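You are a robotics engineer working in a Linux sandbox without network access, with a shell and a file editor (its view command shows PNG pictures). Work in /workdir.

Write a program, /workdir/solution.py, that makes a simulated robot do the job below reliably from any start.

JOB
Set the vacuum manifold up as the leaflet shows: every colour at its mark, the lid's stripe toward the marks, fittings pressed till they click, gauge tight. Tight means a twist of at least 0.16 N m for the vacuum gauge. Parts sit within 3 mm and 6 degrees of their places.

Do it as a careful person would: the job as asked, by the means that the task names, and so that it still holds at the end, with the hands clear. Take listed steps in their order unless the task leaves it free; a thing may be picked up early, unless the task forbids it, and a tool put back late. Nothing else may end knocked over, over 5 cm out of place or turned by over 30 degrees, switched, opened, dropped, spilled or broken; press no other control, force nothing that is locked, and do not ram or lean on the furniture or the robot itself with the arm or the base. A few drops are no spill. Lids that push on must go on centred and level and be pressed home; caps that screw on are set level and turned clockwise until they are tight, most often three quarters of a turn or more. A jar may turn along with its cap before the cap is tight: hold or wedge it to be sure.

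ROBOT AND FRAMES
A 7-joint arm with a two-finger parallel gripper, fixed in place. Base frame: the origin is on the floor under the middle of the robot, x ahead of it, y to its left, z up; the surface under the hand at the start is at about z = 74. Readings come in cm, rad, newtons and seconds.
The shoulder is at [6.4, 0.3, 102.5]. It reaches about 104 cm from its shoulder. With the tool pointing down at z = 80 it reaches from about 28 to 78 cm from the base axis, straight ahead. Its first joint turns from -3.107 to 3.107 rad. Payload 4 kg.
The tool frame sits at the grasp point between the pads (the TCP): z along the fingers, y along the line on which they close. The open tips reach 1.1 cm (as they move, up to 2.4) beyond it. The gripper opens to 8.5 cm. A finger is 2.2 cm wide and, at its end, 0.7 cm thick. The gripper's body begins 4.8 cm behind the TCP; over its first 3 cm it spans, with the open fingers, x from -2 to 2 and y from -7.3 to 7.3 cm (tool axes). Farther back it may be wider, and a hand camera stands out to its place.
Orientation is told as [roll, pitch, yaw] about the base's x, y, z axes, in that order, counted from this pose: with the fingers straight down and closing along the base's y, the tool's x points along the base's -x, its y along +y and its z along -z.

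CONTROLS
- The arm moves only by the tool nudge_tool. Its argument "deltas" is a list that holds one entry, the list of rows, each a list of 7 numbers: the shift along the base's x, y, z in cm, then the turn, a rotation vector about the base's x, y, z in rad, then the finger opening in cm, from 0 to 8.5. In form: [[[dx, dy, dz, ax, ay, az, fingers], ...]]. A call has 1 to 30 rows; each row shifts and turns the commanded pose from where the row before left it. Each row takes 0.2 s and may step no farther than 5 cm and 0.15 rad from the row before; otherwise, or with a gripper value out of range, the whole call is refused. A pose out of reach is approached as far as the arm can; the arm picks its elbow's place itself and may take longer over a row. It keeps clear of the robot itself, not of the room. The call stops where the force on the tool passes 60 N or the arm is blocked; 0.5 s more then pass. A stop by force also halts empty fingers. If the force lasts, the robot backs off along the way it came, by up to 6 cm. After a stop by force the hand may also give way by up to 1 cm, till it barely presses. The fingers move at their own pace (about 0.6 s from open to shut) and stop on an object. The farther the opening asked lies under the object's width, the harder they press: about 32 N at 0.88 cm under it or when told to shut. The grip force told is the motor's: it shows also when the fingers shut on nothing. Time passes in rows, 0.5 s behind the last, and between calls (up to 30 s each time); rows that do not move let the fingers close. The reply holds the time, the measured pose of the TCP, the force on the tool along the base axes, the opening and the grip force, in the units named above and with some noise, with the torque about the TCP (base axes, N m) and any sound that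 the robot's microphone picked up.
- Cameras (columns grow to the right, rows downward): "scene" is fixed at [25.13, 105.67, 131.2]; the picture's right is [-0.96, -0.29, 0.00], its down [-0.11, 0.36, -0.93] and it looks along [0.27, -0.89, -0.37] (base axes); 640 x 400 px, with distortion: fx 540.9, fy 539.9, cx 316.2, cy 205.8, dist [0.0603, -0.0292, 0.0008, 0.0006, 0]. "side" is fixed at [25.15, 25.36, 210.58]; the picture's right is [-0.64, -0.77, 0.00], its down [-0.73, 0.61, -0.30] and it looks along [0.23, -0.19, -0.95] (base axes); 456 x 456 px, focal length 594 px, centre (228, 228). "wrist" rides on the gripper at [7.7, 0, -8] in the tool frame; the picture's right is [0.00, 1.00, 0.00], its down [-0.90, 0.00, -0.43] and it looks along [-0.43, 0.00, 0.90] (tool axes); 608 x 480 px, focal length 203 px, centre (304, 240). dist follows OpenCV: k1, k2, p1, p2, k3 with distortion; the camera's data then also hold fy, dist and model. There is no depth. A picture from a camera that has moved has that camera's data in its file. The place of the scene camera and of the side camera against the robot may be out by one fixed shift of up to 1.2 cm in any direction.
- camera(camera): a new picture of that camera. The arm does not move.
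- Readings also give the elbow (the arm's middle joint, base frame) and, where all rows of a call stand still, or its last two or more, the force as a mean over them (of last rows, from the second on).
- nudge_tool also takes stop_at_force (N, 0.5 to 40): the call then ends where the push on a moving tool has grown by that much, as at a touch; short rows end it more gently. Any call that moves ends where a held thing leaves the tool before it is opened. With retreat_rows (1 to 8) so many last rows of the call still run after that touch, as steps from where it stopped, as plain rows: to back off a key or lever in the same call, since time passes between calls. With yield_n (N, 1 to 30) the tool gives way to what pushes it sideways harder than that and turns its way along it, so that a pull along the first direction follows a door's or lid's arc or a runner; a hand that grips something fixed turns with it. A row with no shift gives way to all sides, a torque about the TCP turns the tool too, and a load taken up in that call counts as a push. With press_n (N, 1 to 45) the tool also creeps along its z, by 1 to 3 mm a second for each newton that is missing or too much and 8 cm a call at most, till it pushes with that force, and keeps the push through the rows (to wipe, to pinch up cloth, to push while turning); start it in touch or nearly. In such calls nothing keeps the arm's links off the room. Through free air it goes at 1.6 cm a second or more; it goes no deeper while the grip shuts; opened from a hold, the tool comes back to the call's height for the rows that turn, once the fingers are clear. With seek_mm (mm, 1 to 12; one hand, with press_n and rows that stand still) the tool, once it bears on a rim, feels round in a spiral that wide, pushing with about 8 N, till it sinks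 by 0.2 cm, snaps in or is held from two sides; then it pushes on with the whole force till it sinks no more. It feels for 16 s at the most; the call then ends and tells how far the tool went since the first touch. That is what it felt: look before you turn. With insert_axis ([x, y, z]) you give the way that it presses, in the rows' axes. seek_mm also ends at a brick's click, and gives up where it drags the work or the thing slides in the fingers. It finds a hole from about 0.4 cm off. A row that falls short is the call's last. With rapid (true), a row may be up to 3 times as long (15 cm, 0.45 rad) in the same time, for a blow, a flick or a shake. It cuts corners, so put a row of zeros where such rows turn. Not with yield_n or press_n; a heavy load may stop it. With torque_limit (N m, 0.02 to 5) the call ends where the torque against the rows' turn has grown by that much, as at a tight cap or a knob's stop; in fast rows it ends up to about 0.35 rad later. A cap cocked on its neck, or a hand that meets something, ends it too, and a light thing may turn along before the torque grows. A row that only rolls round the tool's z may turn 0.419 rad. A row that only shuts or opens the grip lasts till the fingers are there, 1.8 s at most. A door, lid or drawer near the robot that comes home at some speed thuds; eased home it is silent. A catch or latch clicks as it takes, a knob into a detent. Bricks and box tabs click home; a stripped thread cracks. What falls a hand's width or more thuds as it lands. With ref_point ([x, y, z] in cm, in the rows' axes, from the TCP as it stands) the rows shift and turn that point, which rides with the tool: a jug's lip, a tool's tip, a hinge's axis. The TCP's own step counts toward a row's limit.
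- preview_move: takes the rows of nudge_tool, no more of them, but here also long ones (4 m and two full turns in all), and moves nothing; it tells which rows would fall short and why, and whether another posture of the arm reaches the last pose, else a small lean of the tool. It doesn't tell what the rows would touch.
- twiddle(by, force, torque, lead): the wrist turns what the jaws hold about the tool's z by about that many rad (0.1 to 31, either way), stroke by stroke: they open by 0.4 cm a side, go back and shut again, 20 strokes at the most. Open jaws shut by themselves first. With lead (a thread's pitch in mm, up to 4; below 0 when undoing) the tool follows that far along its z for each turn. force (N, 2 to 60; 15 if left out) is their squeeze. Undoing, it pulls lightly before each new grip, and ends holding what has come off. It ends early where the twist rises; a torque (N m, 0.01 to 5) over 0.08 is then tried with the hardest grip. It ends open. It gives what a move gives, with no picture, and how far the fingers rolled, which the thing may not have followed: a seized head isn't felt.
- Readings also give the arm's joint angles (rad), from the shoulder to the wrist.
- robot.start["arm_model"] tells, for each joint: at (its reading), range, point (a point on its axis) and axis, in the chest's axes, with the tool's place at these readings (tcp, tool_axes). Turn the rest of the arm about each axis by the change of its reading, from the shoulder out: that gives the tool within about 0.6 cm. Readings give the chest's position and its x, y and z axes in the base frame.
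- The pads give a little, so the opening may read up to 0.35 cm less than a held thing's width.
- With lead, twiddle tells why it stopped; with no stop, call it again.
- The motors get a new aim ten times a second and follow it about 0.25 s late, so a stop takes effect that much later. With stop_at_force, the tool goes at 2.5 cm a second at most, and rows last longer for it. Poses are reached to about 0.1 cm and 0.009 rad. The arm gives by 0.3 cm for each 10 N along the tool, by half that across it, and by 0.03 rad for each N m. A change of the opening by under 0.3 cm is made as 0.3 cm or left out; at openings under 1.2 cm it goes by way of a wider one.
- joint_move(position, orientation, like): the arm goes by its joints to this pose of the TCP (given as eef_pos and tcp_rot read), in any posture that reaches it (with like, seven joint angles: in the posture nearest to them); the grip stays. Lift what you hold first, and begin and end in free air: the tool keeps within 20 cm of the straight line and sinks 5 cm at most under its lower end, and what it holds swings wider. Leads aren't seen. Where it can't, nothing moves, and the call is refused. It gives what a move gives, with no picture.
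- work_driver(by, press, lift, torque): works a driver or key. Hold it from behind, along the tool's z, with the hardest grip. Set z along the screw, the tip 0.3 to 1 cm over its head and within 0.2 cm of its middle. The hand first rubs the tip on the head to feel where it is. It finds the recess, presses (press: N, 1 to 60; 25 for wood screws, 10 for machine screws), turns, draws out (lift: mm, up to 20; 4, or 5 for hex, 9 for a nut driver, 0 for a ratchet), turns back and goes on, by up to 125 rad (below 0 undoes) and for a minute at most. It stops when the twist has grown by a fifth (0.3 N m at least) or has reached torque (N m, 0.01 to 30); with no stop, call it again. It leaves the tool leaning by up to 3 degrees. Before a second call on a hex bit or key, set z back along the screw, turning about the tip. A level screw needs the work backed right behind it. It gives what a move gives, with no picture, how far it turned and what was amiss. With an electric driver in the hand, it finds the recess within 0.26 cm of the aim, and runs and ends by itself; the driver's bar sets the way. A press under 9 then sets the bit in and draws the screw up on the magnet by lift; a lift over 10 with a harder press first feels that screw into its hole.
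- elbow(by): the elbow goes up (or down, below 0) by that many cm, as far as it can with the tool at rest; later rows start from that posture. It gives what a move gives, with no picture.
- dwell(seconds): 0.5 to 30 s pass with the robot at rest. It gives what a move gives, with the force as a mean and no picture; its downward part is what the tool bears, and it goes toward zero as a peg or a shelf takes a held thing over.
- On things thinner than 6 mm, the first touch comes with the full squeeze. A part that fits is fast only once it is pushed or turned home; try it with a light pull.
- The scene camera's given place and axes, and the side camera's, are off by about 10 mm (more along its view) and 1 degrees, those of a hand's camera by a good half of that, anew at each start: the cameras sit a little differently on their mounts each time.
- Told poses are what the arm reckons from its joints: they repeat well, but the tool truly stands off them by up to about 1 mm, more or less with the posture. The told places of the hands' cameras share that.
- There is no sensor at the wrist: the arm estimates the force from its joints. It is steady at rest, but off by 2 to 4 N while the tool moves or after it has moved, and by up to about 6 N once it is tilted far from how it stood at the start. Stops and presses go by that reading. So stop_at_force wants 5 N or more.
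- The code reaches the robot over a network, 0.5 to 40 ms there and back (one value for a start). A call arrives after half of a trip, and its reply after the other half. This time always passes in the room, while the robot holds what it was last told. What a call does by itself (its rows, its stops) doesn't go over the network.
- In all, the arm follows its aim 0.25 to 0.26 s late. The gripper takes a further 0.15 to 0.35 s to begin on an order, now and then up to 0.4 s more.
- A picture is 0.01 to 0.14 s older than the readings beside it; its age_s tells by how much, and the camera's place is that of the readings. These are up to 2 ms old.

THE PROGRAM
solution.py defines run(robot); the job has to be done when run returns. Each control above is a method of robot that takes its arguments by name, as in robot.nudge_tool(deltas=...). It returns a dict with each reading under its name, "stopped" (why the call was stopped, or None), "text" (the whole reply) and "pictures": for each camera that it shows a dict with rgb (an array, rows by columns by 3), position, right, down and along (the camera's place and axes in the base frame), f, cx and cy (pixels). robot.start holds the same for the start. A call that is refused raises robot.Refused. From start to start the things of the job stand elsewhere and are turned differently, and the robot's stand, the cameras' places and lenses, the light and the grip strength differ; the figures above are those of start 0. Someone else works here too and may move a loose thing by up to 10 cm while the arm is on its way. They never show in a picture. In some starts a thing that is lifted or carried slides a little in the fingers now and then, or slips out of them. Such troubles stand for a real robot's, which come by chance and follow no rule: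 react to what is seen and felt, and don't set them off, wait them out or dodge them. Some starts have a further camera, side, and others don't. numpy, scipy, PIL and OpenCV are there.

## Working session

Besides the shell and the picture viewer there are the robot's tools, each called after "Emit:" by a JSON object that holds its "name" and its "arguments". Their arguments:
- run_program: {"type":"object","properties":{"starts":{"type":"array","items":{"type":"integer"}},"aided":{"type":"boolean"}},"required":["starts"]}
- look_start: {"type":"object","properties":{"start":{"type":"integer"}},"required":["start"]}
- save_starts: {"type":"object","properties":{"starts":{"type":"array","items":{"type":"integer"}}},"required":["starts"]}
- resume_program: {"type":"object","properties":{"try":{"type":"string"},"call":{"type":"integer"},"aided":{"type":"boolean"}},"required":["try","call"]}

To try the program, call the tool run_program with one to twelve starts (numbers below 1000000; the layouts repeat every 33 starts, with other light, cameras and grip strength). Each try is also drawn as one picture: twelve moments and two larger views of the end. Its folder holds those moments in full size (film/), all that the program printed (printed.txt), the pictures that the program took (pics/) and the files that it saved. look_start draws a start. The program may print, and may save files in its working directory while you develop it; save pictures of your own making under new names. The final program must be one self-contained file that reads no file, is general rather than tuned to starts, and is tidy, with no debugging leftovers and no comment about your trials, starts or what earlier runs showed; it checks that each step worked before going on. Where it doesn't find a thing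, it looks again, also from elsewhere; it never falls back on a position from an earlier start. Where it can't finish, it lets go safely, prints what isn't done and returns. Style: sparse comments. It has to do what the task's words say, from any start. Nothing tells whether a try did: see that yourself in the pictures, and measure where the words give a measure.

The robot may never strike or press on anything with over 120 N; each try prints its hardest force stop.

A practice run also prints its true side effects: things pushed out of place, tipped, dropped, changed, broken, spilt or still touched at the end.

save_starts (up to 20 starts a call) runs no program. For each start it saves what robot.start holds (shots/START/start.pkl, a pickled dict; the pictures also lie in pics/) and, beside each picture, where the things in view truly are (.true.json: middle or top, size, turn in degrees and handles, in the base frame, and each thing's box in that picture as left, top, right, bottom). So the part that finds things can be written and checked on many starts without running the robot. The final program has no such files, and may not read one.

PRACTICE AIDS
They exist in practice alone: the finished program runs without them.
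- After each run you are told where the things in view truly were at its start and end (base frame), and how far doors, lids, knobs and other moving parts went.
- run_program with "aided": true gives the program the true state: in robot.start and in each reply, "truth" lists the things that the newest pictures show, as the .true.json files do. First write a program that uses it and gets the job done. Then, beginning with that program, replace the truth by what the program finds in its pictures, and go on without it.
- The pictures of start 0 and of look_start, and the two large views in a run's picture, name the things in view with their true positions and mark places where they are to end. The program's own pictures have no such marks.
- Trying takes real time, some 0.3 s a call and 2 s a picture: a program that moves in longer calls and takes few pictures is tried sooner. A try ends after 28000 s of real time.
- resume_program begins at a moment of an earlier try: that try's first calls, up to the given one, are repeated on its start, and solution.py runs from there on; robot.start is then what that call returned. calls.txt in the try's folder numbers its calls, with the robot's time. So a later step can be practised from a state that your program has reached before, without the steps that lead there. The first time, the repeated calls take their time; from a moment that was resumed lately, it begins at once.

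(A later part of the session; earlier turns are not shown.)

View /workdir/runs/046_start49/film.png

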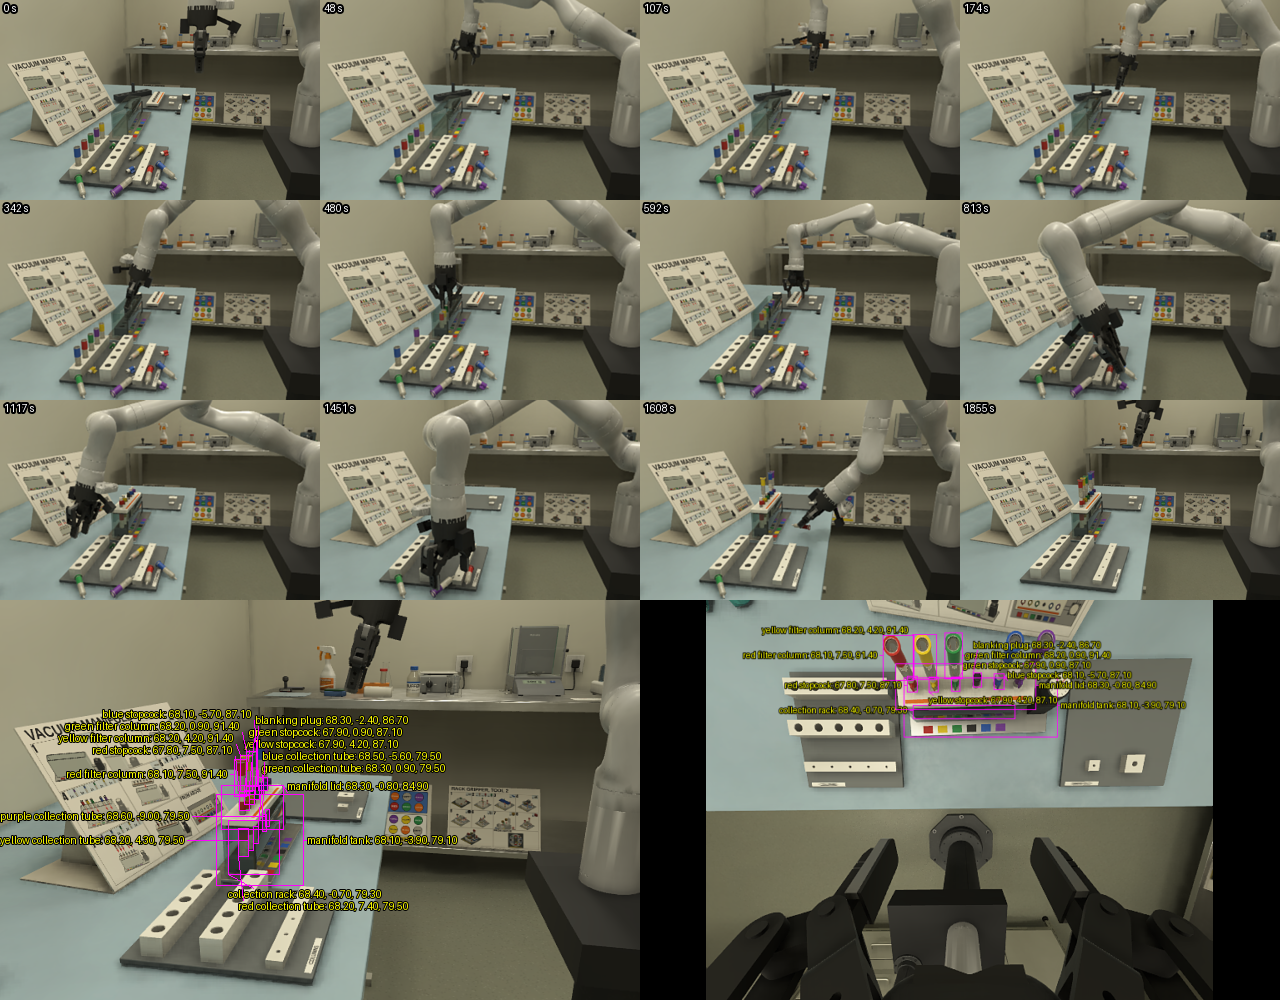

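```bash
cd /workdir; cat src/d_models.py
```

```text
# ---------------------------------------------------------------- the things (cm; round parts: origin at the tip, z to the top)

ORDER = ["red", "yellow", "green", "dark", "blue", "purple"]
COLOURS = [c for c in ORDER if c != "dark"]
PLACES = (np.arange(6) - 2.5) * 3.3
MARK_Y, MARK_Z, RIM_Z, GAUGE_PORT = -4.5, 0.82, 10.2, np.array([16.0, 0.0, 7.1])
LIP, LID_TOP, PORT_TOP, LUER = 0.6, 1.87, 2.67, 0.78
TANK_FLOOR, RACK_TOP, TAB_TOP, TRAY_TOP = 1.35, 2.6, 7.88, 1.05
FACET = PI / 8  # a stopcock's head has sixteen sides
SIGHT_ANGLES = np.linspace(0, PI, 37)


def patch(x, y, z, half_x, half_y, kind, **more):
    return Shape(corners((x - half_x, y - half_y, z), (x + half_x, y + half_y, z)), kind, normal=Z, **more)


def hole(radius, x, y, z, on):
    return Shape(ring(radius, z, x, y), "darker", normal=Z, on=on)


def grid(x0, x1, y0, y1):
    return np.array([(x, y) for x in np.arange(x0, x1 + 0.01, 0.5) for y in np.arange(y0, y1 + 0.01, 0.5)])


def border(x0, x1, y0, y1):
    return np.r_[grid(x0, x0, y0, y1), grid(x1, x1, y0, y1), grid(x0, x1, y0, y0), grid(x0, x1, y1, y1)]


def samples(colour, *drums, ends=()):
    """Points on and beside drums (kind, z0, z1, radius), x toward the eye, with the surface that is wanted (+) or not wanted (-) there.
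    Each has a weight for every angle between the axis and the eye."""
    rows = [(kind, sign, point, face) for kind, sign, radius, z, face in ends for point in ring(radius, z, n=6)]
    for kind, z0, z1, r in drums:
        for z in np.linspace(z0 + 0.2, z1 - 0.2, 3 if r > 0.3 else 1):
            own = 1.0 if kind == colour else 0.6
            for side in (-1, 1) if kind != "any" else ():
                rows += [(kind, own, (0.8 * r, side * 0.6 * r, z), 0), (kind, -own * 0.7, (0, side * (r + 0.3), z), 0)]
            rows += [(colour, -1.0, (r, 0, z), 0)] * (kind != colour)
    rows += [(colour, -1.0, (0, 0, z), 0) for z in (drums[0][1] - 0.5, drums[-1][2] + 0.5)]
    kinds, signs, points, faces = (np.array(column) for column in zip(*rows))
    sin, cos = np.sin(SIGHT_ANGLES), np.cos(SIGHT_ANGLES)
    weights = np.c_[np.hypot(sin, 0.1), ramp(cos, 0.1, 0.5), ramp(-cos, 0.1, 0.5)][:, faces] * np.abs(signs)
    x, y, z = np.moveaxis(points + np.arange(0.15, 8, 0.1)[:, None, None, None] * np.c_[sin, 0 * sin, cos][:, None], -1, 0)
    for _, z0, z1, r in drums:
        weights *= ~((z > z0) & (z < z1) & (np.hypot(x, y) < 0.97 * r)).any(0)
    return [(kind, signs[kinds == kind] > 0, points[kinds == kind], weights[:, kinds == kind]) for kind in np.unique(kinds)]


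MARKS = [patch(x, MARK_Y, MARK_Z, 1.04, 0.74, c) for x, c in zip(PLACES, ORDER)]
BAR_HOLES = (np.arange(5) - 2) * 4.2
BARS = [(0.0, 1.2, 2.27), (8.0, 1.55, 4.45), (16.0, 1.55, 3.95)]
HOLDERS = [(-8.5, 6.0, 1.27, 2.25, 0.27), (-8.2, -3.0, 2.06, 2.46, 0.5)]


class Grip:
    """A way to take a thing: the tool's pose in the thing's frame, the width between the pads, how deep they reach, and a cost."""

    def __init__(self, end, along, closing, width, contact, cost, rough=False, by_rim=False):
        self.pose = Pose(end - finger_tip(width) * along, np.c_[np.cross(closing, along), closing, along])
        self.width, self.contact, self.cost, self.rough, self.by_rim = width, contact, cost, rough, by_rim


def round_grips(thing, lows, high, frame=Pose()):
    """Grips whose pads touch a round thing's sides from the height `low` upward."""
    up = (thing.pose * frame).R[2]
    standing = abs(up[2]) > 0.9
    rolls = [(a, 0) for a in range(0, 360, 15)] if standing else [(np.degrees(heading(up)) + a, abs(a) / 30) for a in (0, -15, 15, -30, 30)]
    grips = []
    for (roll, roll_cost), slant, (rank, low) in product(rolls, deg([0.01, 8, 16, 25, 35, 45, 53, 60, 68, 78, 89]), enumerate(lows)):
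        out, sin, cos = level(deg(roll)), np.sin(slant), np.cos(slant)
        along, across = -cos * Z - sin * out, sin * Z - cos * out
        if along @ up > -0.35:
            continue
        best = max(0.8, (1.1 + min(high - low, 1.5) / 2 * sin) * cos)
        for depth in [best] + [d for d in (thing.radius - 0.13, thing.radius - 0.26) if d < best and not standing]:
            corner = low + min(depth * sin / cos, (2.2 - depth * cos) / sin)
            touch = min(corner + depth * cos / sin, high) - low
            cost = roll_cost + 0.15 * rank + 2 * max(0, 0.5 - depth) + max(0, 1 - touch) + slant + 0.5 * max(0, 0.6 + along @ up)
            for side in (1, -1) if touch > 0.72 else ():
                end = corner * Z - depth * out - 1.1 * across
                closing = frame.R @ np.cross(along, across) * side
                grips.append(Grip(frame(end), frame.R @ along, closing, thing.width, touch if standing else depth, cost + 0.5 * sin * (side < 0)))
    ledges = thing.ledges()

    def clear(grip):
        x, y, z = grip.pose.inv()(ledges).T
        return not np.any((abs(x) < 1.12) & (abs(y) > grip.width / 2 + 0.05) & (z < finger_tip(grip.width) + 0.02))

    return [grip for grip in grips if clear(grip)]


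def rough_grips(thing):
    """Grips from above that straddle a lying thing in any direction; it may turn as the fingers shut."""
    body, grips, bearing = thing.body, [], heading(thing.pose.R[:, 2])
    core = thing.pose(np.outer(np.linspace(0, thing.length, 21), Z))
    long = thing.length > 2 * thing.radius + 3
    anchors = core[[10, 6, 14, 17]] if long else [thing.pose(Z * (thing.length / 2 + 0.25))]
    for spin, (rank, anchor), aside in product(deg(np.arange(0, 360, 7.5)), enumerate(anchors), (0, -0.45, 0.45, -0.85, 0.85)):
        point = anchor + aside * level(bearing + spin)
        for frame in (Pose(point, R) for R in leanings(point, bearing + spin)):
            (x, y, _), (core_x, _, core_z) = frame.inv()(body).T, frame.inv()(core).T
            within = abs(core_x) < 1.0
            if not within.any() or long and not (within.all() or abs(np.sin(spin)) < 0.45 and aside == 0) or rank and within.all():
                continue
            lo, hi = y[abs(x) < 1.25].min(), y[abs(x) < 1.25].max()
            lowest = body[:, 2].min() + 0.1 + np.abs(frame.R[2, :2]) @ (1.1, (hi - lo) / 2 + 0.9)
            for depth in (thing.radius - 0.13, 0.35):
                end = frame((0, (lo + hi) / 2, core_z[within].max() + min(depth, 0.8)))
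                end[2] = max(end[2], lowest)
                if frame.inv()(end)[2] < core_z[within].max():
                    continue
                cost = 2.5 + abs(np.sin(2 * spin)) + abs(aside) + 2 * between(frame.R[:, 2], -Z) + 0.2 * rank + 2 * max(0, 0.5 - depth)
                grips.append(Grip(thing.pose.inv()(end), *(frame.R.T @ thing.pose.R)[[2, 1]], hi - lo, 0.8, cost, rough=True))
    return grips


def flat_grips(normal, width, top, points, own=()):
    """Grips on two flat faces, with the pads' ends a little below the points."""
    grips = []
    for point, lean, side in product(points, deg(np.arange(-63, 64, 7)), (1, -1)):
        along = turn(normal * lean) @ -Z
        end = np.array(point) + along * (1.1 - 1.1 * abs(np.sin(lean))) / np.cos(lean)
        grips.append(Grip(end, along, normal * side, width, top - point[2] + 1.1, abs(lean) + 0.15 * abs(point[0]) + 0.2 * (point[2] - points[0][2])))
    return [grip for grip in grips if not own or Obstacles(own, -99).hand_gap(grip.pose, width + 1) > 0.3]


class Thing:
    """Something on the table: its picture model, its solid body, and how it can rest."""

    length, radius, pivot, keys = 0.0, 0.0, (0, 0, 0), ()
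    colour, spin, least, sure, pitches, facing = None, 1e-4, 0.33, 0.2, (90, 0, -20, 20), 180
    slope = 0.0  # of the axis, when it lies on a level floor

    def __init__(self, name):
        self.name, self.pose, self.merit, self.seat, self.done, self.was_done = name, None, 0.0, None, False, False
        self.last = None  # where it was before it went missing

    def rides_on(self, other):
        return self is other or self.done and self.seat.parent.rides_on(other)

    def stays(self, pose):
        return bool(self.pose) and np.linalg.norm(pose(self.pivot) - self.centre) < 1

    def plumb(self, pose):
        """The nearest pose in which the thing stands upright."""
        return Pose(pose(self.pivot), align(pose.R[:, 2], Z) @ pose.R) * Pose(-np.array(self.pivot))

    def laid(self, pose, floor):
        """The nearest pose in which a round thing lies on a level floor."""
        axis = unit(level(heading(pose.R[:, 2])) + self.slope * Z)
        middle = np.r_[pose(self.pivot)[:2], floor + self.radius + 3 * self.slope]
        return Pose(middle, align(pose.R[:, 2], axis) @ pose.R) * Pose(-np.array(self.pivot))

    def solids(self, pose):
        return [Rod(pose, 0, 0.8, 0.2), Rod(pose, 0.8, self.length, self.radius)]

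    def opaque(self, pose):
        return self.solids(pose)

    @lru_cache(None)
    def hull(self):
        return np.concatenate([skin(shape.points, 1.0) for shape in self.model if shape.normal is None])

    def ledges(self):
        """Points that stand out from the grip zone and must stay out from between the pads."""
        return np.zeros((0, 3))

    def grips(self):
        """Ways to take a round thing across its axis, with the hand toward its top."""
        return round_grips(self, self.lows, self.high)

    def top_grips(self):
        return [grip for grip in self.grips() if grip.pose.R[2, 2] < -0.999]

    def spare_grips(self):
        """Further ways to take it, good enough to lay it elsewhere."""
        lows = [self.length - self.high + 0.2] + list(np.arange(self.length - self.high + 1, self.length - 2.5, 1.2))
        over = Pose((0, 0, self.length), DOWN)
        rough = rough_grips(self) if abs(self.pose.R[2, 2]) < 0.8 else []
        return round_grips(self, lows, self.length - 0.9, over) + self.grips() + [grip for grip in rough if grip.width < OPEN - 0.3]

    @property
    def body(self):
        return self.pose(self.hull())

    @property
    def centre(self):
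        return self.pose(self.pivot)

    @property
    def upright(self):
        return self.pose.R[2, 2] > 0.93


class Stopcock(Thing):
    length, radius, pivot, spin = 3.2, 0.61, (0, 0, 1.55), 0.3
    width, lows, high = 1.15, (2.32,), 3.2
    least, sure, pitches = 0.45, 0.35, (90, -90, 0, -30, 30, 62)
    slots = [(BARS[0][0], y, 1.5) for y in BAR_HOLES]

    def __init__(self, colour):
        super().__init__(colour + " stopcock")
        self.colour, self.keys = colour, [(colour, self.pivot)]
        self.model = [drum("pale", 0, 0.8, 0.2), drum(colour, 0.8, 2.25, 0.6), drum("pale", 2.25, 3.18, 0.575),
                      Shape(corners((0.5, -0.12, 0.87), (1.19, 0.12, 2.27)), colour), hole(0.23, 0, 0, 3.18, on=2)]
        self.samples = samples(colour, ("pale", 0.2, 0.8, 0.2), (colour, 0.8, 2.25, 0.6), ("pale", 2.25, 3.2, 0.57),
                               ends=[("pale", 0.25, 0.42, 3.2, 1), ("pale", -0.15, 0.03, 3.2, 1)])

    def solids(self, pose):
        return super().solids(pose) + [Box(pose, (0, -0.1, 0.9), (1.2, 0.1, 2.25))]

    def ledges(self):
        return lattice([0.8, 1.17], [0], [0.95, 1.4, 1.85, 2.25]).reshape(-1, 3)


class Column(Thing):
    length, radius, pivot, least = 7.0, 0.76, (0, 0, 4.5), 0.42
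    slope, pitches = 0.037, (90, 72, 0, -20, 20)
    width, lows, high = 1.5, (3.4, 4.2, 2.6, 4.9, 1.8), 6.8
    slots = [(BARS[1][0], y, 1.4) for y in BAR_HOLES]

    def __init__(self, colour):
        super().__init__(colour + " column")
        self.colour, self.keys = colour, [(colour, (0, 0, 5.6))]
        tip = Shape(np.r_[ring(0.09, 0.02), ring(0.18, 0.18), ring(0.19, 0.8)], "pale")
        self.model = [tip, drum("pale", 0.8, 1.24, 0.32, 0.73), drum("pale", 1.24, 4.46, 0.74), drum(colour, 4.46, 6.6, 0.755), drum(colour, 6.8, 7.0, 0.95),
                      Shape(ring(0.77, 7.0), "lighter", normal=Z, on=4)]
        self.samples = samples(colour, ("pale", 0.2, 0.8, 0.2), ("pale", 1.2, 3.2, 0.74), ("any", 3.2, 4.4, 0.74), (colour, 4.5, 6.9, 0.75),
                               ends=[(colour, 0.5, 0.8, 7.0, 1)])

    def solids(self, pose):
        return super().solids(pose) + [Rod(pose, 6.75, 7.0, 0.95)]

    def ledges(self):
        return ring(0.95, 6.8)

    def top_grips(self):
        ways = [(turn(level(a) * lean) @ -Z, level(a), abs(lean)) for lean in deg([0, 10, -10, 20, -20]) for a in deg(np.arange(0, 360, 15))]
        return [Grip(6.9 * Z + 1.5 * along, along, closing, 1.9, 1.5, 6 * lean, by_rim=True) for along, closing, lean in ways]

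    def grips(self):
        return self.top_grips() if self.upright else super().grips()


class Tube(Thing):
    length, radius, pivot, least = 7.6, 0.78, (0, 0, 5.5), 0.28
    width, lows, high = 1.56, (5.7, 6.45, 4.7), 7.6
    slots = [(BARS[2][0], y, 1.4) for y in BAR_HOLES]

    def __init__(self, colour):
        super().__init__(colour + " tube")
        self.colour, self.keys = colour, [(colour, (0, 0, 6.2))]
        self.model = [drum("any", 0.3, 5.08, 0.77, weight=0.3), drum(colour, 5.08, 7.37, 0.78), drum("any", 7.37, 7.6, 0.77, weight=0.5)]
        self.samples = samples(colour, ("any", 2.5, 4.7, 0.77), (colour, 5.08, 7.37, 0.78))

    def solids(self, pose):
        return [Rod(pose, 0, self.length, self.radius)]


class Plug(Thing):
    length, radius, pivot, colour, least = 2.4, 0.6, (0, 0, 1.6), "dark", 0.45
    width, lows, high = 1.2, (1.35, 1.6), 2.4
    slots = [(*HOLDERS[0][:2], 1.45)]
    keys, pitches, samples = [("dark", pivot)], Stopcock.pitches, samples("dark", ("dark", 0.2, 0.8, 0.2), ("dark", 0.8, 2.4, 0.6))
    model = [drum("dark", 0, 0.8, 0.2), drum("dark", 0.8, 2.4, 0.6)]


class Gauge(Thing):
    length, radius, pivot, least = 3.9, 2.05, (0, 0, 2.85), 0.42
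    width, lows, high = 4.15, (2.0, 2.6), 3.9
    slots = [(*HOLDERS[1][:2], 1.3)]
    keys, pitches = [("pale", (0, 0, 3.9)), ("brass", (0, 0, 0.9)), ("dark", pivot)], (90, -90, -65, -40, 0, 42)
    model = [drum("dark", 1.8, 3.9, 2.02), Shape(ring(1.84, 3.9), "lighter", normal=Z, on=0), drum("brass", 0, 1.8, 0.39, 0.5, weight=0.7)]
    samples = samples("dark", ("dark", 1.8, 3.9, 2.02), ends=[("pale", 2, 1.3, 3.9, 1), ("pale", -1.5, 2.2, 3.8, 1), ("dark", 1, 1.5, 1.8, 2), ("brass", 1, 0.2, 0.3, 2)])

    def solids(self, pose):
        return [Rod(pose, 0, 1.8, 0.45), Rod(pose, 1.8, self.length, self.radius)]


class Rack(Thing):
    pivot, spin, least = (0, 0, 1.5), 0.2, 0.25
    model = [Shape(corners((-10.48, -2.22, 0), (10.48, 2.22, RACK_TOP)), "dark", weight=0.5),
             Shape(corners((-0.27, -1.16, RACK_TOP), (0.27, 1.16, TAB_TOP)), "darker", on=0, weight=0.5)] + [hole(0.87, x, 0, RACK_TOP, on=0) for x in PLACES]
    probes = [("dark", 3.3, 0.5, grid(-10, 10, -1.5, 1.5)), ("dark", 3.3, 0.7, np.c_[PLACES, np.zeros(6)]), ("dark", 3.3, -1, border(-12.5, 12.5, -4.5, 4.5)),
              ("pale", 3.3, -1, grid(-10, 10, -1.5, 1.5)), ("table", 3.3, -1, grid(-10, 10, -1.5, 1.5))]
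    floor = 0.7

    def solids(self, pose):
        return [Box(pose, (-10.52, -2.25, 0), (10.52, 2.25, RACK_TOP)), Box(pose, (-0.3, -1.16, 0), (0.3, 1.16, TAB_TOP))]

    def grips(self):
        return flat_grips(X, 0.65, TAB_TOP, [(0, 0, TAB_TOP - depth) for depth in (1.5, 0.55)])

    def spare_grips(self):
        return self.grips() + flat_grips(Y, 4.5, RACK_TOP, [(x, 0, 1.55) for x in (-8, -5.5, -3, 3, 5.5, 8)], self.solids(Pose())[1:])


class Lid(Thing):
    pivot, spin, least, sure = (0, 0, LID_TOP), 0.1, 0.5, 0.33
    model = [patch(0, 0, LID_TOP, 11.1, 2.88, "pale"), patch(0, -2.195, LID_TOP, 9.88, 0.275, "orange", on=0)] + [hole(0.22, x, 0, PORT_TOP, on=0) for x in PLACES]
    probes = [("orange", 2.9, 2, grid(-9.5, 9.5, -2.2, -2.2)), ("pale", 2.9, 1, grid(-10.5, 10.5, -1, 2)), ("pale", 2.9, -1, border(-12.5, 12.5, -4.5, 4.5))]
    floor = TRAY_TOP

    def hull(self):
        return skin(corners((-11.2, -2.9, 0), (11.2, 2.9, PORT_TOP)), 1.0)

    def solids(self, pose):
        return [Box(pose, (-11.2, -2.9, 0), (11.2, 2.9, LID_TOP))] + [Rod(pose * Pose((x, 0, 0)), 0, PORT_TOP, 0.6) for x in PLACES]

    def dressed(self, riders):
        """The picture model of the stripe, the open ports and the parts that sit on the lid."""
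        poses = {t: self.pose.inv() * t.pose for t in riders}
        model = [Shape(s.points, s.kind, Z) for s in self.model[1:] if all(np.hypot(*(s.centre - pose.p)[:2]) > 1 for pose in poses.values())]
        for thing, pose in poses.items():
            model += [Shape(pose(s.points), s.kind, s.normal, None if s.on is None else s.on + len(model) - 1, 0.4) for s in thing.model[1:]]
        return model

    def grips(self):
        return flat_grips(Y, 5.8, LID_TOP, [(x, 0, 1.85) for x in (0, -2.5, 2.5, -5, 5)])

    spare_grips = grips


class PartsTray(Thing):
    model = [Shape(corners((-4.95, -11.5, 0), (20, 11.5, 1.0)), "darker")] + [patch(x, 0, z, w, 10.56, "lighter", on=0) for x, w, z in BARS]
    model += [hole(r, x, y, z, on=0) for (x, w, z), r in zip(BARS, (0.23, 0.8)) for y in BAR_HOLES]
    probes = [("pale", z, 0.7, grid(x - 1, x + 1, -10, 10)) for x, w, z in BARS]
    probes += [("grey", 1, 0.4, grid(x - 1, x + 1, -10, 10)) for x in (-3, 4, 12)] + [("table", 0.5, 1, border(-6.5, 21.5, -13, 13))]
    floor = 0.0

    def solids(self, pose):
        return [Box(pose, (-5, -11.5, 0), (20, 11.5, TRAY_TOP - GIVE))] + self.opaque(pose)

    def opaque(self, pose):
        return [Box(pose, (x - w, -10.6, 0), (x + w, 10.6, z)) for x, w, z in BARS]


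class LidTray(Thing):
    model = [Shape(corners((-13.52, -12.52, 0), (13.52, 12.52, 1.0)), "darker")]
    model += [s for x, y, w, z, r in HOLDERS for s in (patch(x, y, z, w, w, "lighter", on=0), hole(r, x, y, z, on=0))]
    probes = [("grey", 1, 1, border(-12.5, 12.5, -11.5, 11.5)), ("table", 0.5, 1, border(-15, 15, -14, 14)),
              ("table", 0.5, -3, grid(-13, 13, -12, 12))]
    probes += [("pale", z, 0.2, grid(x - w + 0.3, x + w - 0.3, y - w + 0.3, y + w - 0.3)) for x, y, w, z, r in HOLDERS]
    floor = 0.0

    def solids(self, pose):
        return [Box(pose, (-13.55, -12.55, 0), (13.55, 12.55, TRAY_TOP - GIVE))] + self.opaque(pose)

    def opaque(self, pose):
        return [Box(pose, (x - w, y - w, 0), (x + w, y + w, z)) for x, y, w, z, r in HOLDERS]


class Leaflet(Thing):
    model, floor, facing = None, 0.0, 45
    probes = [("pale", 0.5, 1, grid(0.5, 8, -20, 20)), ("table", 0, 1, grid(-3, -0.5, -22, 22)), ("table", 0, -1, grid(0.5, 8, -20, 20)),
              ("table", 0, 0.3, np.r_[grid(0, 1.5, -25, -22), grid(0, 1.5, 22, 25)])]

    def solids(self, pose):
        return [Box(pose * Pose(R=turn(Y * deg(22))), (-0.5, -23, -1), (14, 23, 32))]


class Tank(Thing):
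    model = [patch(3.185, -0.325, 0.8, 15.385, 5.385, "lighter", weight=0.2), patch(16.0, 0, 5.9, 1.95, 1.95, "dark"), hole(0.44, *GAUGE_PORT, on=1)]
    model += [Shape(mark.points, mark.kind, Z, on=0) for mark in MARKS]
    plate = (-12.5, -5.9, 0), (18.6, 5.2, MARK_Z)

    def solids(self, pose):
        walls = [Box(pose, (-11.2, s * 2.4, 0), (11.2, s * 2.9, RIM_Z)) for s in (-1, 1)]
        walls += [Box(pose, (s * 10.7, -2.9, 0), (s * 11.2, 2.9, RIM_Z)) for s in (-1, 1)]
        return walls + self.opaque(pose) + [Box(pose, (11.2, -2, 0), (18, 5, 5.9)), Box(pose, *self.plate)]

    def opaque(self, pose):
        return [Box(pose, (14, -2, 0), (18, 2, 5.9)), Box(pose, (15.1, -0.9, 0), (16.9, 0.9, 7.1))]

    def flats(self, kind):
        """The mark of a colour, or else the whole base plate."""
        return [Box(self.pose, mark.points.min(0), mark.points.max(0)) for mark in MARKS if mark.kind == kind] or [Box(self.pose, *self.plate)]
```

```bash
cd /workdir; cat src/e_arm.py src/z_main.py
```

```text
# ---------------------------------------------------------------- the arm

SHOULDER = np.array([6.0, 0.0, 102.49])
UPPER, FORE, HAND = 42.08, 31.44, 30.95
Q_HIGH = np.array([3.054, 2.199, 3.054, 2.53, 3.054, 2.042, 3.054])
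Q_LOW = np.array([-3.054, -2.199, -3.054, 0.035, -3.054, -2.042, -3.054])
OPEN, REACH = 8.5, 88.0


def axis_turns(angles, i, j):
    M = np.tile(np.eye(3), (len(angles), 1, 1))
    M[:, i, i], M[:, j, j], M[:, j, i], M[:, i, j] = np.cos(angles), np.cos(angles), np.sin(angles), -np.sin(angles)
    return M


def wrist(pose):
    return pose.p - HAND * pose.R[:, 2] - SHOULDER


def postures(pose, swivel=np.linspace(-0.9, 0.9, 19)):
    """Joint angles that reach a tool pose, for each elbow swivel and both wrist branches."""
    d = np.linalg.norm(wrist(pose))
    if not 25 < d < UPPER + FORE - 0.6:
        return np.zeros((0, 7)), np.zeros(0)
    u = wrist(pose) / d
    along = (UPPER ** 2 - FORE ** 2 + d * d) / (2 * d)
    up = unit(Z - u[2] * u)
    elbow = along * u + np.sqrt(UPPER ** 2 - along ** 2) * (np.outer(np.cos(swivel), up) + np.outer(np.sin(swivel), np.cross(u, up)))
    q1, q2 = np.arctan2(elbow[:, 1], elbow[:, 0]), np.arccos(elbow[:, 2] / UPPER)
    A = axis_turns(q1, 0, 1) @ axis_turns(q2, 2, 0)
    fore = np.einsum("nji,nj->ni", A, (d * u - elbow) / FORE)
    q3, q4 = np.arctan2(-fore[:, 1], fore[:, 0]), np.arccos(np.clip(fore[:, 2], -1, 1))
    M = (A @ axis_turns(-q3, 0, 1) @ axis_turns(q4, 2, 0)).transpose(0, 2, 1) @ (pose.R * [-1, -1, 1])
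    q5, q6, q7 = -np.arctan2(M[:, 1, 2], M[:, 0, 2]), np.arccos(np.clip(M[:, 2, 2], -1, 1)), -np.arctan2(M[:, 2, 1], -M[:, 2, 0])
    return np.r_[np.c_[q1, q2, q3, q4, q5, q6, q7], np.c_[q1, q2, q3, q4, wrap(q5 + PI), -q6, wrap(q7 + PI)]], np.r_[swivel, swivel]


def room(q):
    return np.minimum(q - Q_LOW, Q_HIGH - q).min(-1)


def forward(q):
    """The tool's pose and the Jacobian at these joint angles."""
    R, p, axes, points = np.eye(3), SHOULDER, [], []
    for axis, length, angle in zip((Z, Y, -Z, Y, -Z, Y, -Z), (0, 0, UPPER, 0, FORE, 0, HAND), q):
        axes.append(R @ axis), points.append(p)
        R = R @ turn(axis * angle)
        p = p + length * R[:, 2]
    return Pose(p, R * [-1, -1, 1]), np.r_[np.cross(axes, p - np.array(points)).T / 30, np.transpose(axes)]


def sample(poses, step=2.5, swing=0.13):
    out = []
    for a, b in zip(poses, poses[1:]):
        twist = a.twist_to(b)
        n = int(max(np.linalg.norm(twist[:3]) / step, np.linalg.norm(twist[3:]) / swing)) + 1
        out += [a.moved(twist * (k + 1) / n) for k in range(n)]
    return out


def track(q, poses):
    """The joint angles that the arm ends with after following the poses, or None if it cannot follow them."""
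    least = min(0.06, room(q) - 0.02)
    for goal in sample([forward(q)[0], *poses]) + [poses[-1]]:
        pose, J = forward(q)
        step = J.T @ np.linalg.solve(J @ J.T + 1e-6 * np.eye(6), pose.twist_to(goal) / (30, 30, 30, 1, 1, 1))
        q = q + step
        if room(q) < least or q[3] < 0.2 or np.abs(step).max() > 0.45:
            return None
    return q


def aimed(spin=0.0, lean=0.0, toward=0.0):
    """Fingers down with the camera toward the heading `spin`, then leant so that they point toward the heading `toward`."""
    return turn(level(toward - PI / 2) * lean) @ turn(Z * (spin + PI)) @ DOWN


class Arm:
    """The robot's moves. `pose` is the measured pose of the tool and `aim` the commanded one."""

    def __init__(self, robot):
        self.robot, self.grip, self.clicked, self.popped = robot, OPEN, False, False
        self.read(robot.start)

    def read(self, reply, aim=None):
        self.reply, self.stopped = reply, reply["stopped"]
        self.pose = Pose(reply["eef_pos"], Rotation.from_euler("xyz", reply["tcp_rot"]).as_matrix() @ DOWN)
        self.q, self.opening, self.force = np.array(reply["joint angles"]), reply["opening"], np.array(reply["force"])
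        for sound in re.findall("snap|click|pop", str(reply.get("heard"))):
            self.clicked, self.popped = sound != "pop", sound == "pop" or self.popped
        log("  HEARD", reply["heard"]) if "heard" in reply else 0  #DBG
        self.aim = self.pose if aim is None or self.stopped else aim
        return not self.stopped

    def send(self, poses, **options):
        for i in range(0, len(poses), 30):
            part = poses[i:i + 30]
            rows = [[*map(float, a.twist_to(b)), self.grip] for a, b in zip([self.aim] + part, part)]
            if not self.read(self.robot.nudge_tool(deltas=[rows], **options), None if "press_n" in options else part[-1]):
                return False
        return True

    def move(self, *poses, step=4.0, swing=0.14, grip=None, **options):
        if grip is not None:
            self.grip = float(np.clip(grip, 0, OPEN))
        rows = []
        for before, a, b in zip((self.aim, self.aim) + poses, (self.aim,) + poses, poses):
            corner = (a.p - before.p) @ (b.p - a.p) < 0.9 * np.linalg.norm(a.p - before.p) * np.linalg.norm(b.p - a.p)
            rows += rows[-1:] * int(corner) + sample([a, b], step, swing)
        return self.send(rows, **options)

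    def stay(self, rows=1, grip=None, **options):
        if grip is not None:
            self.grip = float(np.clip(grip, 0, OPEN))
        return self.send([self.aim] * rows, **options)

    def exact(self, goal):
        """The pose to command so that the measured one becomes the goal."""
        return goal.moved(self.pose.twist_to(self.aim))

    def jump(self, pose, q):
        angles = Rotation.from_matrix(pose.R @ DOWN).as_euler("xyz")
        try:
            return self.read(self.robot.joint_move(position=pose.p.tolist(), orientation=angles.tolist(), like=q.tolist()), pose)
        except self.robot.Refused:
            return False


def reachable(pose):
    q = postures(pose, np.array([-0.5, 0, 0.5]))[0]
    return len(q) > 0 and room(q).max() > 0.12


def drawn_in(pose):
    """The pose, shifted toward the base as far as it takes to be well in reach."""
    x, y, z = wrist(pose)
    return pose + np.array([x, y, 0]) * min(0, np.sqrt(max(71.5 ** 2 - z * z, 0)) / np.hypot(x, y) - 1)


def leanings(point, spin):
    """Turns of a hand whose fingers come down at a point: upright or leant away from the base, at least as far as it takes to be in reach."""
    outward, excess = heading(point - SHOULDER), np.linalg.norm(wrist(Pose(point + 2 * Z, DOWN))) - 71.6
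    if excess < 0:
        return [aimed(spin, lean, outward) for lean in deg([0, 7, 14])]
    return [aimed(spin, excess / HAND / np.cos(a) + more, outward + a) for a, more in deg([(0, 0), (-25, 0), (25, 0), (-50, 0), (50, 0), (0, 7)])]


def eased(pose):
    """The pose, leant away from the base by up to four degrees if it takes that to be in reach."""
    for lean in deg(np.arange(0, 4.1, 0.5)):
        leant = pose * Pose(1.7 * Z, turn(level(heading(pose.p - SHOULDER) - PI / 2) @ pose.R * lean)) * Pose(-1.7 * Z)
        if np.linalg.norm(wrist(leant)) < 71.9 and np.linalg.norm(wrist(leant + 3.5 * Z)) < 72.6:
            break
    return leant


def routes(start, goal, gap):
    """Ways from one pose to another along which gap(pose) stays safe, the shortest first."""
    tight = [(end.p, gap(end) - 0.1) for end in (start, goal)]

    def safe(pose):
        return gap(pose) > min([1.2] + [least + 0.25 * max(0, np.linalg.norm((pose.p - p)[:2]) - 1) for p, least in tight])

    w = rotvec(goal.R @ start.R.T)
    turns = [[start.R, goal.R]]
    if np.linalg.norm(w) > 0.5:
        spin = 2 * np.arctan2(w[2] * np.tan(np.linalg.norm(w) / 2), np.linalg.norm(w))
        lean = rotvec(turn(-Z * spin) @ goal.R @ start.R.T)
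        for whole in (spin, spin - 2 * PI * np.sign(spin)):
            turns.append([turn(Z * whole * t) @ turn(lean * t) @ start.R for t in np.linspace(0, 1, 7)])
        upright = [align(end.R[:, 2], -Z) @ end.R for end in (start, goal)]
        spin = rotvec(upright[1] @ upright[0].T)[2]
        for whole in (spin, spin - 2 * PI * np.sign(spin)):
            turns.append([start.R] + [turn(Z * whole * t) @ upright[0] for t in np.linspace(0, 1, 4)] + [goal.R])
    for rotations in turns:
        ways = []
        for rise in (None, 0, 3, 6, 10, 15):
            ends = [start.p, goal.p] if rise is None else [np.r_[e.p[:2], max(start.p[2], goal.p[2]) + rise] for e in (start, goal)]
            way = [Pose(ends[0] + (ends[1] - ends[0]) * k / (len(rotations) - 1), R) for k, R in enumerate(rotations)]
            ways.append([drawn_in(pose) for pose in way if min(np.abs(end.twist_to(pose)).max() for end in (start, goal)) > 1e-6] + [goal])
        yield (way for way in ways if all(map(safe, sample([start, *way], 2.0))))


def plans(q, start, goal, gap, then=()):
    """Clear ways that the arm can follow, each with the joint angles at its end and after the poses `then`."""
    ends = []
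    for ways in routes(start, goal, gap):
        for way in islice(ways, 1):
            end = track(q, way)
            if end is not None and then:
                end = track(end, list(then))
            if end is not None and all(np.abs(end - other).max() > 0.5 for other in ends):
                ends.append(end)
                yield way, end




def run(robot):
    job = Job(robot)
    if job.begin():
        for things in job.scene.steps:
            if not job.work(things):
                break
    job.end()
```

```bash
cd /workdir; sed -n 1,250p src/f_find.py
```

```text
# ---------------------------------------------------------------- finding things

def blobs(view, kind, least=6):
    """Picture centres and areas of the patches of one kind of surface."""
    mask = ((view.share(kind) > 127) & (view.free > 0)).astype(np.uint8)
    _, _, stats, centres = cv2.connectedComponentsWithStats(mask)
    keep = np.nonzero(stats[1:, 4] >= least)[0] + 1
    return centres[keep], stats[keep, 4]


def find_tank(views):
    guesses = []
    for view in views:
        spots = {c: view.on_plane(blobs(view, c)[0], TABLE + MARK_Z) for c in COLOURS}
        x = dict(zip(ORDER, PLACES))
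        for a, b in combinations(COLOURS, 2):
            for p in spots[a]:
                for q in spots[b][np.abs(np.linalg.norm(spots[b] - p, axis=1) / (x[b] - x[a]) - 1) < 0.12]:
                    pose = flat((p + q) / 2, heading(q - p)) * Pose((-(x[a] + x[b]) / 2, -MARK_Y, -MARK_Z))
                    miss = [np.linalg.norm(spots[c] - pose((x[c], MARK_Y, MARK_Z)), axis=1).min(initial=1.0) for c in COLOURS]
                    guesses.append((sum(miss), pose, view))
    fits = [fit_flat(MARKS, pose, [view], reaches=(5, 3, 2)) for _, pose, view in sorted(guesses, key=lambda g: g[0])[:6]]
    best = max(fits, key=lambda f: f.score * min(f.count, 100), default=None)
    return best.pose if best and best.score > 0.35 else None


def calibrate(lens, tank, views):
    """Refines the camera's place on the tool, and the tank's pose, from views of the marks. Gives that pose, and whether the views agree."""
    for _ in range(3):
        seen = []
        for view in views:
            own = fit_flat(MARKS, tank, [view], rise=0.5, spin=0.05, reaches=(12, 8, 5, 3, 2))
            points, uv, normal, owner = outline(MARKS, own.pose, view)
            if own.score > 0.4 and len(uv) > 40:
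                offset, strength = find_edges(MARKS, view, uv, normal, owner, 2.5)
                k = strength > 0.5
                seen.append((view, points[k], (uv + normal * offset[:, None])[k], normal[k], np.c_[PLACES[owner[k]], np.full((k.sum(), 2), (MARK_Y, MARK_Z))]))

        def solve(x):
            return MOUNT * Pose(x[:3], turn(x[3:6])), tank.moved(np.r_[x[6:9], 0, 0, x[9]])

        def misses(x):
            mount, pose = solve(x)
            out = [x[:3] / 0.6, x[3:6] / 0.01, x[10:] / 0.05, [(pose.p[2] - TABLE) / 0.02]]
            for view, points, uv, normal, middle in seen:
                points = middle + (points - middle) * (1 + x[10], 1 + x[11], 1)
                out.append(((view.project(pose(points), view.tool * mount)[0] - uv) * normal).sum(1))
            return out

        result = least_squares(lambda x: np.concatenate(misses(x)), np.zeros(12), loss="soft_l1", f_scale=0.5)
        errors = [np.abs(miss).mean() for miss in misses(result.x)[4:]]
        lens.mount, tank = solve(result.x)
        for view in views:
            view.draw_gripper()
    log('calibrated', len(seen), 'mad %.2f' % np.median(np.abs(result.fun)), tank.p, lens.mount.p, np.array(errors))  #DBG
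    return tank + (TABLE - tank.p[2]) * Z, len(seen) > max(2, len(views) - 2) and max(errors) < 0.9


def consensus(views, kind, points, blur=0.0, least=1, blockers=()):
    """How well the views that see each point agree on a kind of surface there; nan where too few see it."""
    total, count = np.zeros(points.shape[:-1]), np.zeros(points.shape[:-1])
    for view in views:
        image = view.share(kind)
        if blur:
            image = cv2.GaussianBlur(image, (0, 0), blur * view.f / max(view.eye.p[2] - TABLE - 2, 8))
        seen = view.sees(points, blockers)
        total += look_up(image, view.project(points)[0]) * seen / 255
        count += seen
    return np.where(count >= least, total / np.maximum(count, 1), np.nan)


class Ground:
    """The table top as the views show it: how far it extends, and where it is bare."""

    def __init__(self, views):
        cells = lattice(np.arange(20.0, 112), np.arange(-90.0, 85), [TABLE])[:, :, 0]
        bare = (np.nan_to_num(consensus(views, "table", cells)) > 0.55).astype(np.uint8)
        _, labels, stats, _ = cv2.connectedComponentsWithStats(cv2.morphologyEx(bare, cv2.MORPH_OPEN, np.ones((3, 3), np.uint8)))
        self.bare = cells[(labels > 0) & (stats[labels, 4] > 0.1 * stats[1:, 4].max())]
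        self.edges = ConvexHull(self.bare[:, :2]).equations

    def margin(self, points):
        return -(points[..., :2] @ self.edges[:, :2].T + self.edges[:, 2]).max(-1)


def sweep(thing, views, area, ground, blockers=()):
    """The best few places for a large flat thing within an area (x0, x1, y0, y1)."""
    cells = lattice(np.arange(area[0] - 14, area[1] + 14, 0.5), np.arange(area[2] - 14, area[3] + 14, 0.5), [TABLE])[:, :, 0]
    on_table = ground.margin(cells) > -1.5
    maps = {(kind, z): np.where(on_table, np.nan_to_num(consensus(views, kind, cells + z * Z, blockers=blockers), nan=0.25), kind == "table").astype(np.float32)
            for kind, z in {probe[:2] for probe in thing.probes}}
    best = []
    for yaw in deg(np.arange(-thing.facing, thing.facing, 5)):
        score = 0
        for kind, z, weight, points in thing.probes:
            offsets = np.round(points @ turn(Z * yaw)[:2, :2].T * 2).astype(int)
            r = np.abs(offsets).max()
            kernel = np.zeros((2 * r + 1, 2 * r + 1), np.float32)
            np.add.at(kernel, tuple((offsets + r).T), weight / len(points))
            score = score + cv2.filter2D(maps[kind, z], -1, kernel, borderType=cv2.BORDER_CONSTANT)
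        score = np.where(on_table & (cells[..., 0] > area[0]), score, -9)
        at = np.unravel_index(score.argmax(), score.shape)
        best.append((score[at], flat(cells[at] + thing.floor * Z, yaw)))
    return [pose for _, pose in sorted(best, key=lambda b: -b[0])[:6]]


def unexplained(view, kind, solids, ground, fronts=()):
    """The view's patches of one kind, without the room beyond the table and without the given solids, except where `fronts` cover these."""
    rows, columns = view.free.shape
    pixels = lattice(np.arange(1.5, rows, 4), np.arange(1.5, columns, 4))[..., ::-1]
    mask = cv2.resize(((ground.margin(view.on_plane(pixels, TABLE)) > 0) | (kind in HUES)).astype(np.uint8), (columns, rows))
    for solid in [*solids, *fronts]:
        uv, depth = view.project(solid.pose(corners(-solid.half - 0.25, solid.half + 0.25)))
        if depth.max() > 1:
            cv2.fillConvexPoly(mask, cv2.convexHull(np.clip(uv, -3e4, 3e4).astype(np.int32)), int(solid in fronts))
    rest = copy(view)
    rest.free = view.free * mask
    rest.maps = {kind: view.share(kind) * rest.free}
    return rest


def seeds(views, kind, area, ground, taken, blockers, blur, count):
    """Points in space where the views agree on a patch of one kind of surface."""
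    step, height = (0.6, 9.5 if kind in HUES else 6.5) if area[3] - area[2] > 45 else (0.45, 21)
    points = lattice(np.arange(area[0], area[1], step), np.arange(area[2], area[3], step), TABLE + np.arange(0.6, height, step)).reshape(-1, 3)
    points = points[(ground.margin(points) > -1.5) & (np.hypot(points[:, 0], points[:, 1]) < REACH)]
    points = points[np.nan_to_num(consensus(views, kind, points, blur, 2)) > 0.12]
    for solid in taken:
        points = points[solid.distance(points) > 0.15]
    score = np.nan_to_num(consensus(views, kind, points, blur, 2, blockers))
    if kind not in HUES:
        score -= np.nan_to_num(consensus(views, kind, points, 3 * blur, 2, blockers)) * 0.7
    score *= 1 - 1 / np.maximum(sum(view.sees(points, blockers) for view in views), 1)
    out = []
    while len(out) < count and score.max(initial=0) > 0.08:
        out.append(points[score.argmax()])
        score[np.linalg.norm((points - out[-1]) * (1, 1, 0.5), axis=1) < 1.2 + blur] = 0
    return out


def best_views(views, point, blockers=(), count=3):
    """The nearest views that see a point."""
    views = sorted((v for v in views if v.sees(point[None], blockers)[0]), key=lambda v: np.linalg.norm(v.eye.p - point))
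    return views[:count]


def in_the_way(blockers, views, point, radius):
    around = point + np.r_[corners([-radius] * 3, [radius] * 3) * 0.7, np.eye(3) * radius, -np.eye(3) * radius, [(0, 0, 0)]]
    return [box for box in blockers if any(box.hides(around, view.eye.p).any() for view in views) or box.distance(point) < radius]


def fit_lying(thing, pose, views, shift=0.6, **more):
    middle = pose(thing.pivot)
    return fit(thing.model, lambda x: flat(middle + (*x[:2], 0), x[2]) * Pose(-middle) * pose * flat((0, 0, 0), x[3]), [shift, shift, 0.3, thing.spin], views, **more)


def refine(thing, pose, views, blockers=(), reaches=(4, 3, 2, 1.5)):
    if isinstance(thing, (PartsTray, LidTray, Tank)):
        return fit_flat(thing.model, pose, views, reaches=reaches, blockers=blockers, play=0.5)

    def fitted(start, steps, **more):
        return fit_free(thing.model, start, views, thing.pivot, spin=thing.spin, reaches=steps, blockers=blockers, **more)

    loose = dict(play=1.2) if isinstance(thing, Lid) else {}
    result = fitted(pose, reaches, **loose)
    if len(reaches) < 3:
        return result
    if thing.keys:
        loose = dict(shift=1e-3, play=1.5)
        result = fitted(result.pose, (3, 2, 1.5), **loose)
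    if between(result.pose.R[:, 2], Z) < 0.06:
        plumb = thing.plumb(result.pose)
        floors = [z for z in (TABLE, TABLE + TRAY_TOP) if abs(plumb.p[2] - z) < 0.35 and not thing.keys]
        if floors:
            plumb = fit_flat(thing.model, plumb + (floors[0] - plumb.p[2]) * Z, views, rise=0.02, reaches=reaches[-3:], blockers=blockers, **loose)
        else:
            plumb = fitted(plumb, reaches[-3:], tilt=1e-4, **loose)
        result = plumb if plumb.score > 0.87 * result.score else result
    elif thing.keys and abs(result.pose.R[2, 2]) < 0.55:
        middle = result.pose(thing.pivot)
        laid = thing.laid(result.pose, TABLE + TRAY_TOP * (middle[2] > TABLE + thing.radius + 0.6))
        if abs(laid(thing.pivot)[2] - middle[2]) < 0.5:
            lying = fit_lying(thing, laid, views, reaches=(5, 3, 2), blockers=blockers)
            lying = fit_lying(thing, lying.pose, views, 1e-3, reaches=(3, 2, 1.5), blockers=blockers, play=1.5)
            result = lying if lying.score > (0.88 + 0.25 * between(laid.R[:, 2], result.pose.R[:, 2])) * result.score else result
    if thing.keys:
        result.like = likeness(thing, result.pose.p[None], result.pose.R[None, :, 2], views, blockers, 0.05)[0]  #DBG
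        result.score = np.sqrt(result.edges * ramp(likeness(thing, result.pose.p[None], result.pose.R[None, :, 2], views, blockers, 0.05)[0], 0.6, 0.95))
    return result


def along_row(thing, result, views, blockers=()):
    """A fit of the lid or rack, or a better one a few holes farther along."""
    others = [refine(thing, result.pose * Pose((3.3 * k, 0, 0)), views, blockers, (5, 3, 2, 1.5)) for k in (-2, -1, 1, 2)]
    return max([result] + others, key=merit)


def merit(result):
    return result.score * min(1, result.count / 50) if result.pose.p[2] > TABLE - 1 else 0


def likeness(thing, origins, axes, views, blockers, doubt=1.0):
    """For many poses of a round thing, how well its colours are seen on it and are absent beside it."""
    total, weight = np.zeros(len(origins)), 1e-6
    for view in views:
        ray = view.eye.p - origins - thing.pivot[2] * axes
        side = np.cross(axes, ray)
        angle = np.round(np.arctan2(np.linalg.norm(side, axis=1), (axes * ray).sum(1)) / SIGHT_ANGLES[1]).astype(int)
        side /= np.linalg.norm(side, axis=1, keepdims=True) + 1e-9
        frames = np.stack([np.cross(side, axes), side, axes], 1)
        for kind, wanted, local, weights in thing.samples:
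            points = origins[:, None] + local @ frames
            seen = view.sees(points, blockers) * weights[angle]
            share = view.match(kind, view.project(points)[0])
            unseen = doubt * (weights[angle] - seen + 0.15 * weights.max(0)).sum(1)
            total = total + (seen * np.where(wanted, share, 1 - share)).sum(1) + 0.62 * unseen
            weight = weight + seen.sum(1) + unseen
    return total / weight


def guess_at(thing, seed, key, views, blockers):
    """Likely poses of a round thing that has its point `key` near the seed, with their likeness."""
    axes = np.array([level(yaw) * np.cos(deg(pitch)) + Z * np.sin(deg(pitch)) for pitch in thing.pitches
                     for yaw in np.arange(0, 2 * PI, PI / 12 if abs(pitch) < 90 else 7)])
    middles = np.tile(seed, (len(axes), 1))
    rng = np.random.default_rng(0)
    for spread, keep, brood in ((1.0, 16, 12), (0.7, 10, 30), (0.35, 6, 30)):
        middles, axes = np.repeat(middles, brood, 0), np.repeat(axes, brood, 0)
        shake = rng.normal(size=(2, len(axes), 3)) * spread * (np.arange(len(axes)) % brood > 0)[:, None]
        middles, axes = middles + 0.3 * shake[0], axes + 0.12 * shake[1]
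        axes /= np.linalg.norm(axes, axis=1, keepdims=True)
        origins = middles - key[2] * axes
        score = likeness(thing, origins, axes, views, blockers) - (np.minimum(origins[:, 2], middles[:, 2] - thing.radius / 2) < TABLE - 0.2)
        chosen = []
        while len(chosen) < keep:
            chosen.append((score.max(), score.argmax()))
            score = np.where(axes @ axes[chosen[-1][1]] > np.cos(0.3), score - 1, score)
        middles, axes = middles[[k for _, k in chosen]], axes[[k for _, k in chosen]]
    guesses = [(s, Pose(m - key[2] * a, align(Z, a + 1e-6 * X))) for (s, _), m, a in zip(chosen, middles, axes)]
    standing = [(s, pose) for s, pose in guesses[3:] if pose.R[2, 2] > 0.95 and s > guesses[0][0] - 0.06]
    return [(s, pose) for s, pose in guesses[:3] if s > guesses[0][0] - 0.04] + standing[:1]


def fit_at(thing, seed, key, views, blockers, poses=None):
    """The best fit of a small thing that has its point `key` near the seed."""
    views = best_views(views, seed + 0.4 * Z, blockers, 4)
    if len(views) < 2:
        return Fit(Pose(), 0, 0)
    blockers = in_the_way(blockers, views, seed, thing.length * 0.7)
    poses = poses or [pose for _, pose in guess_at(thing, seed, key, views, blockers)]
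```

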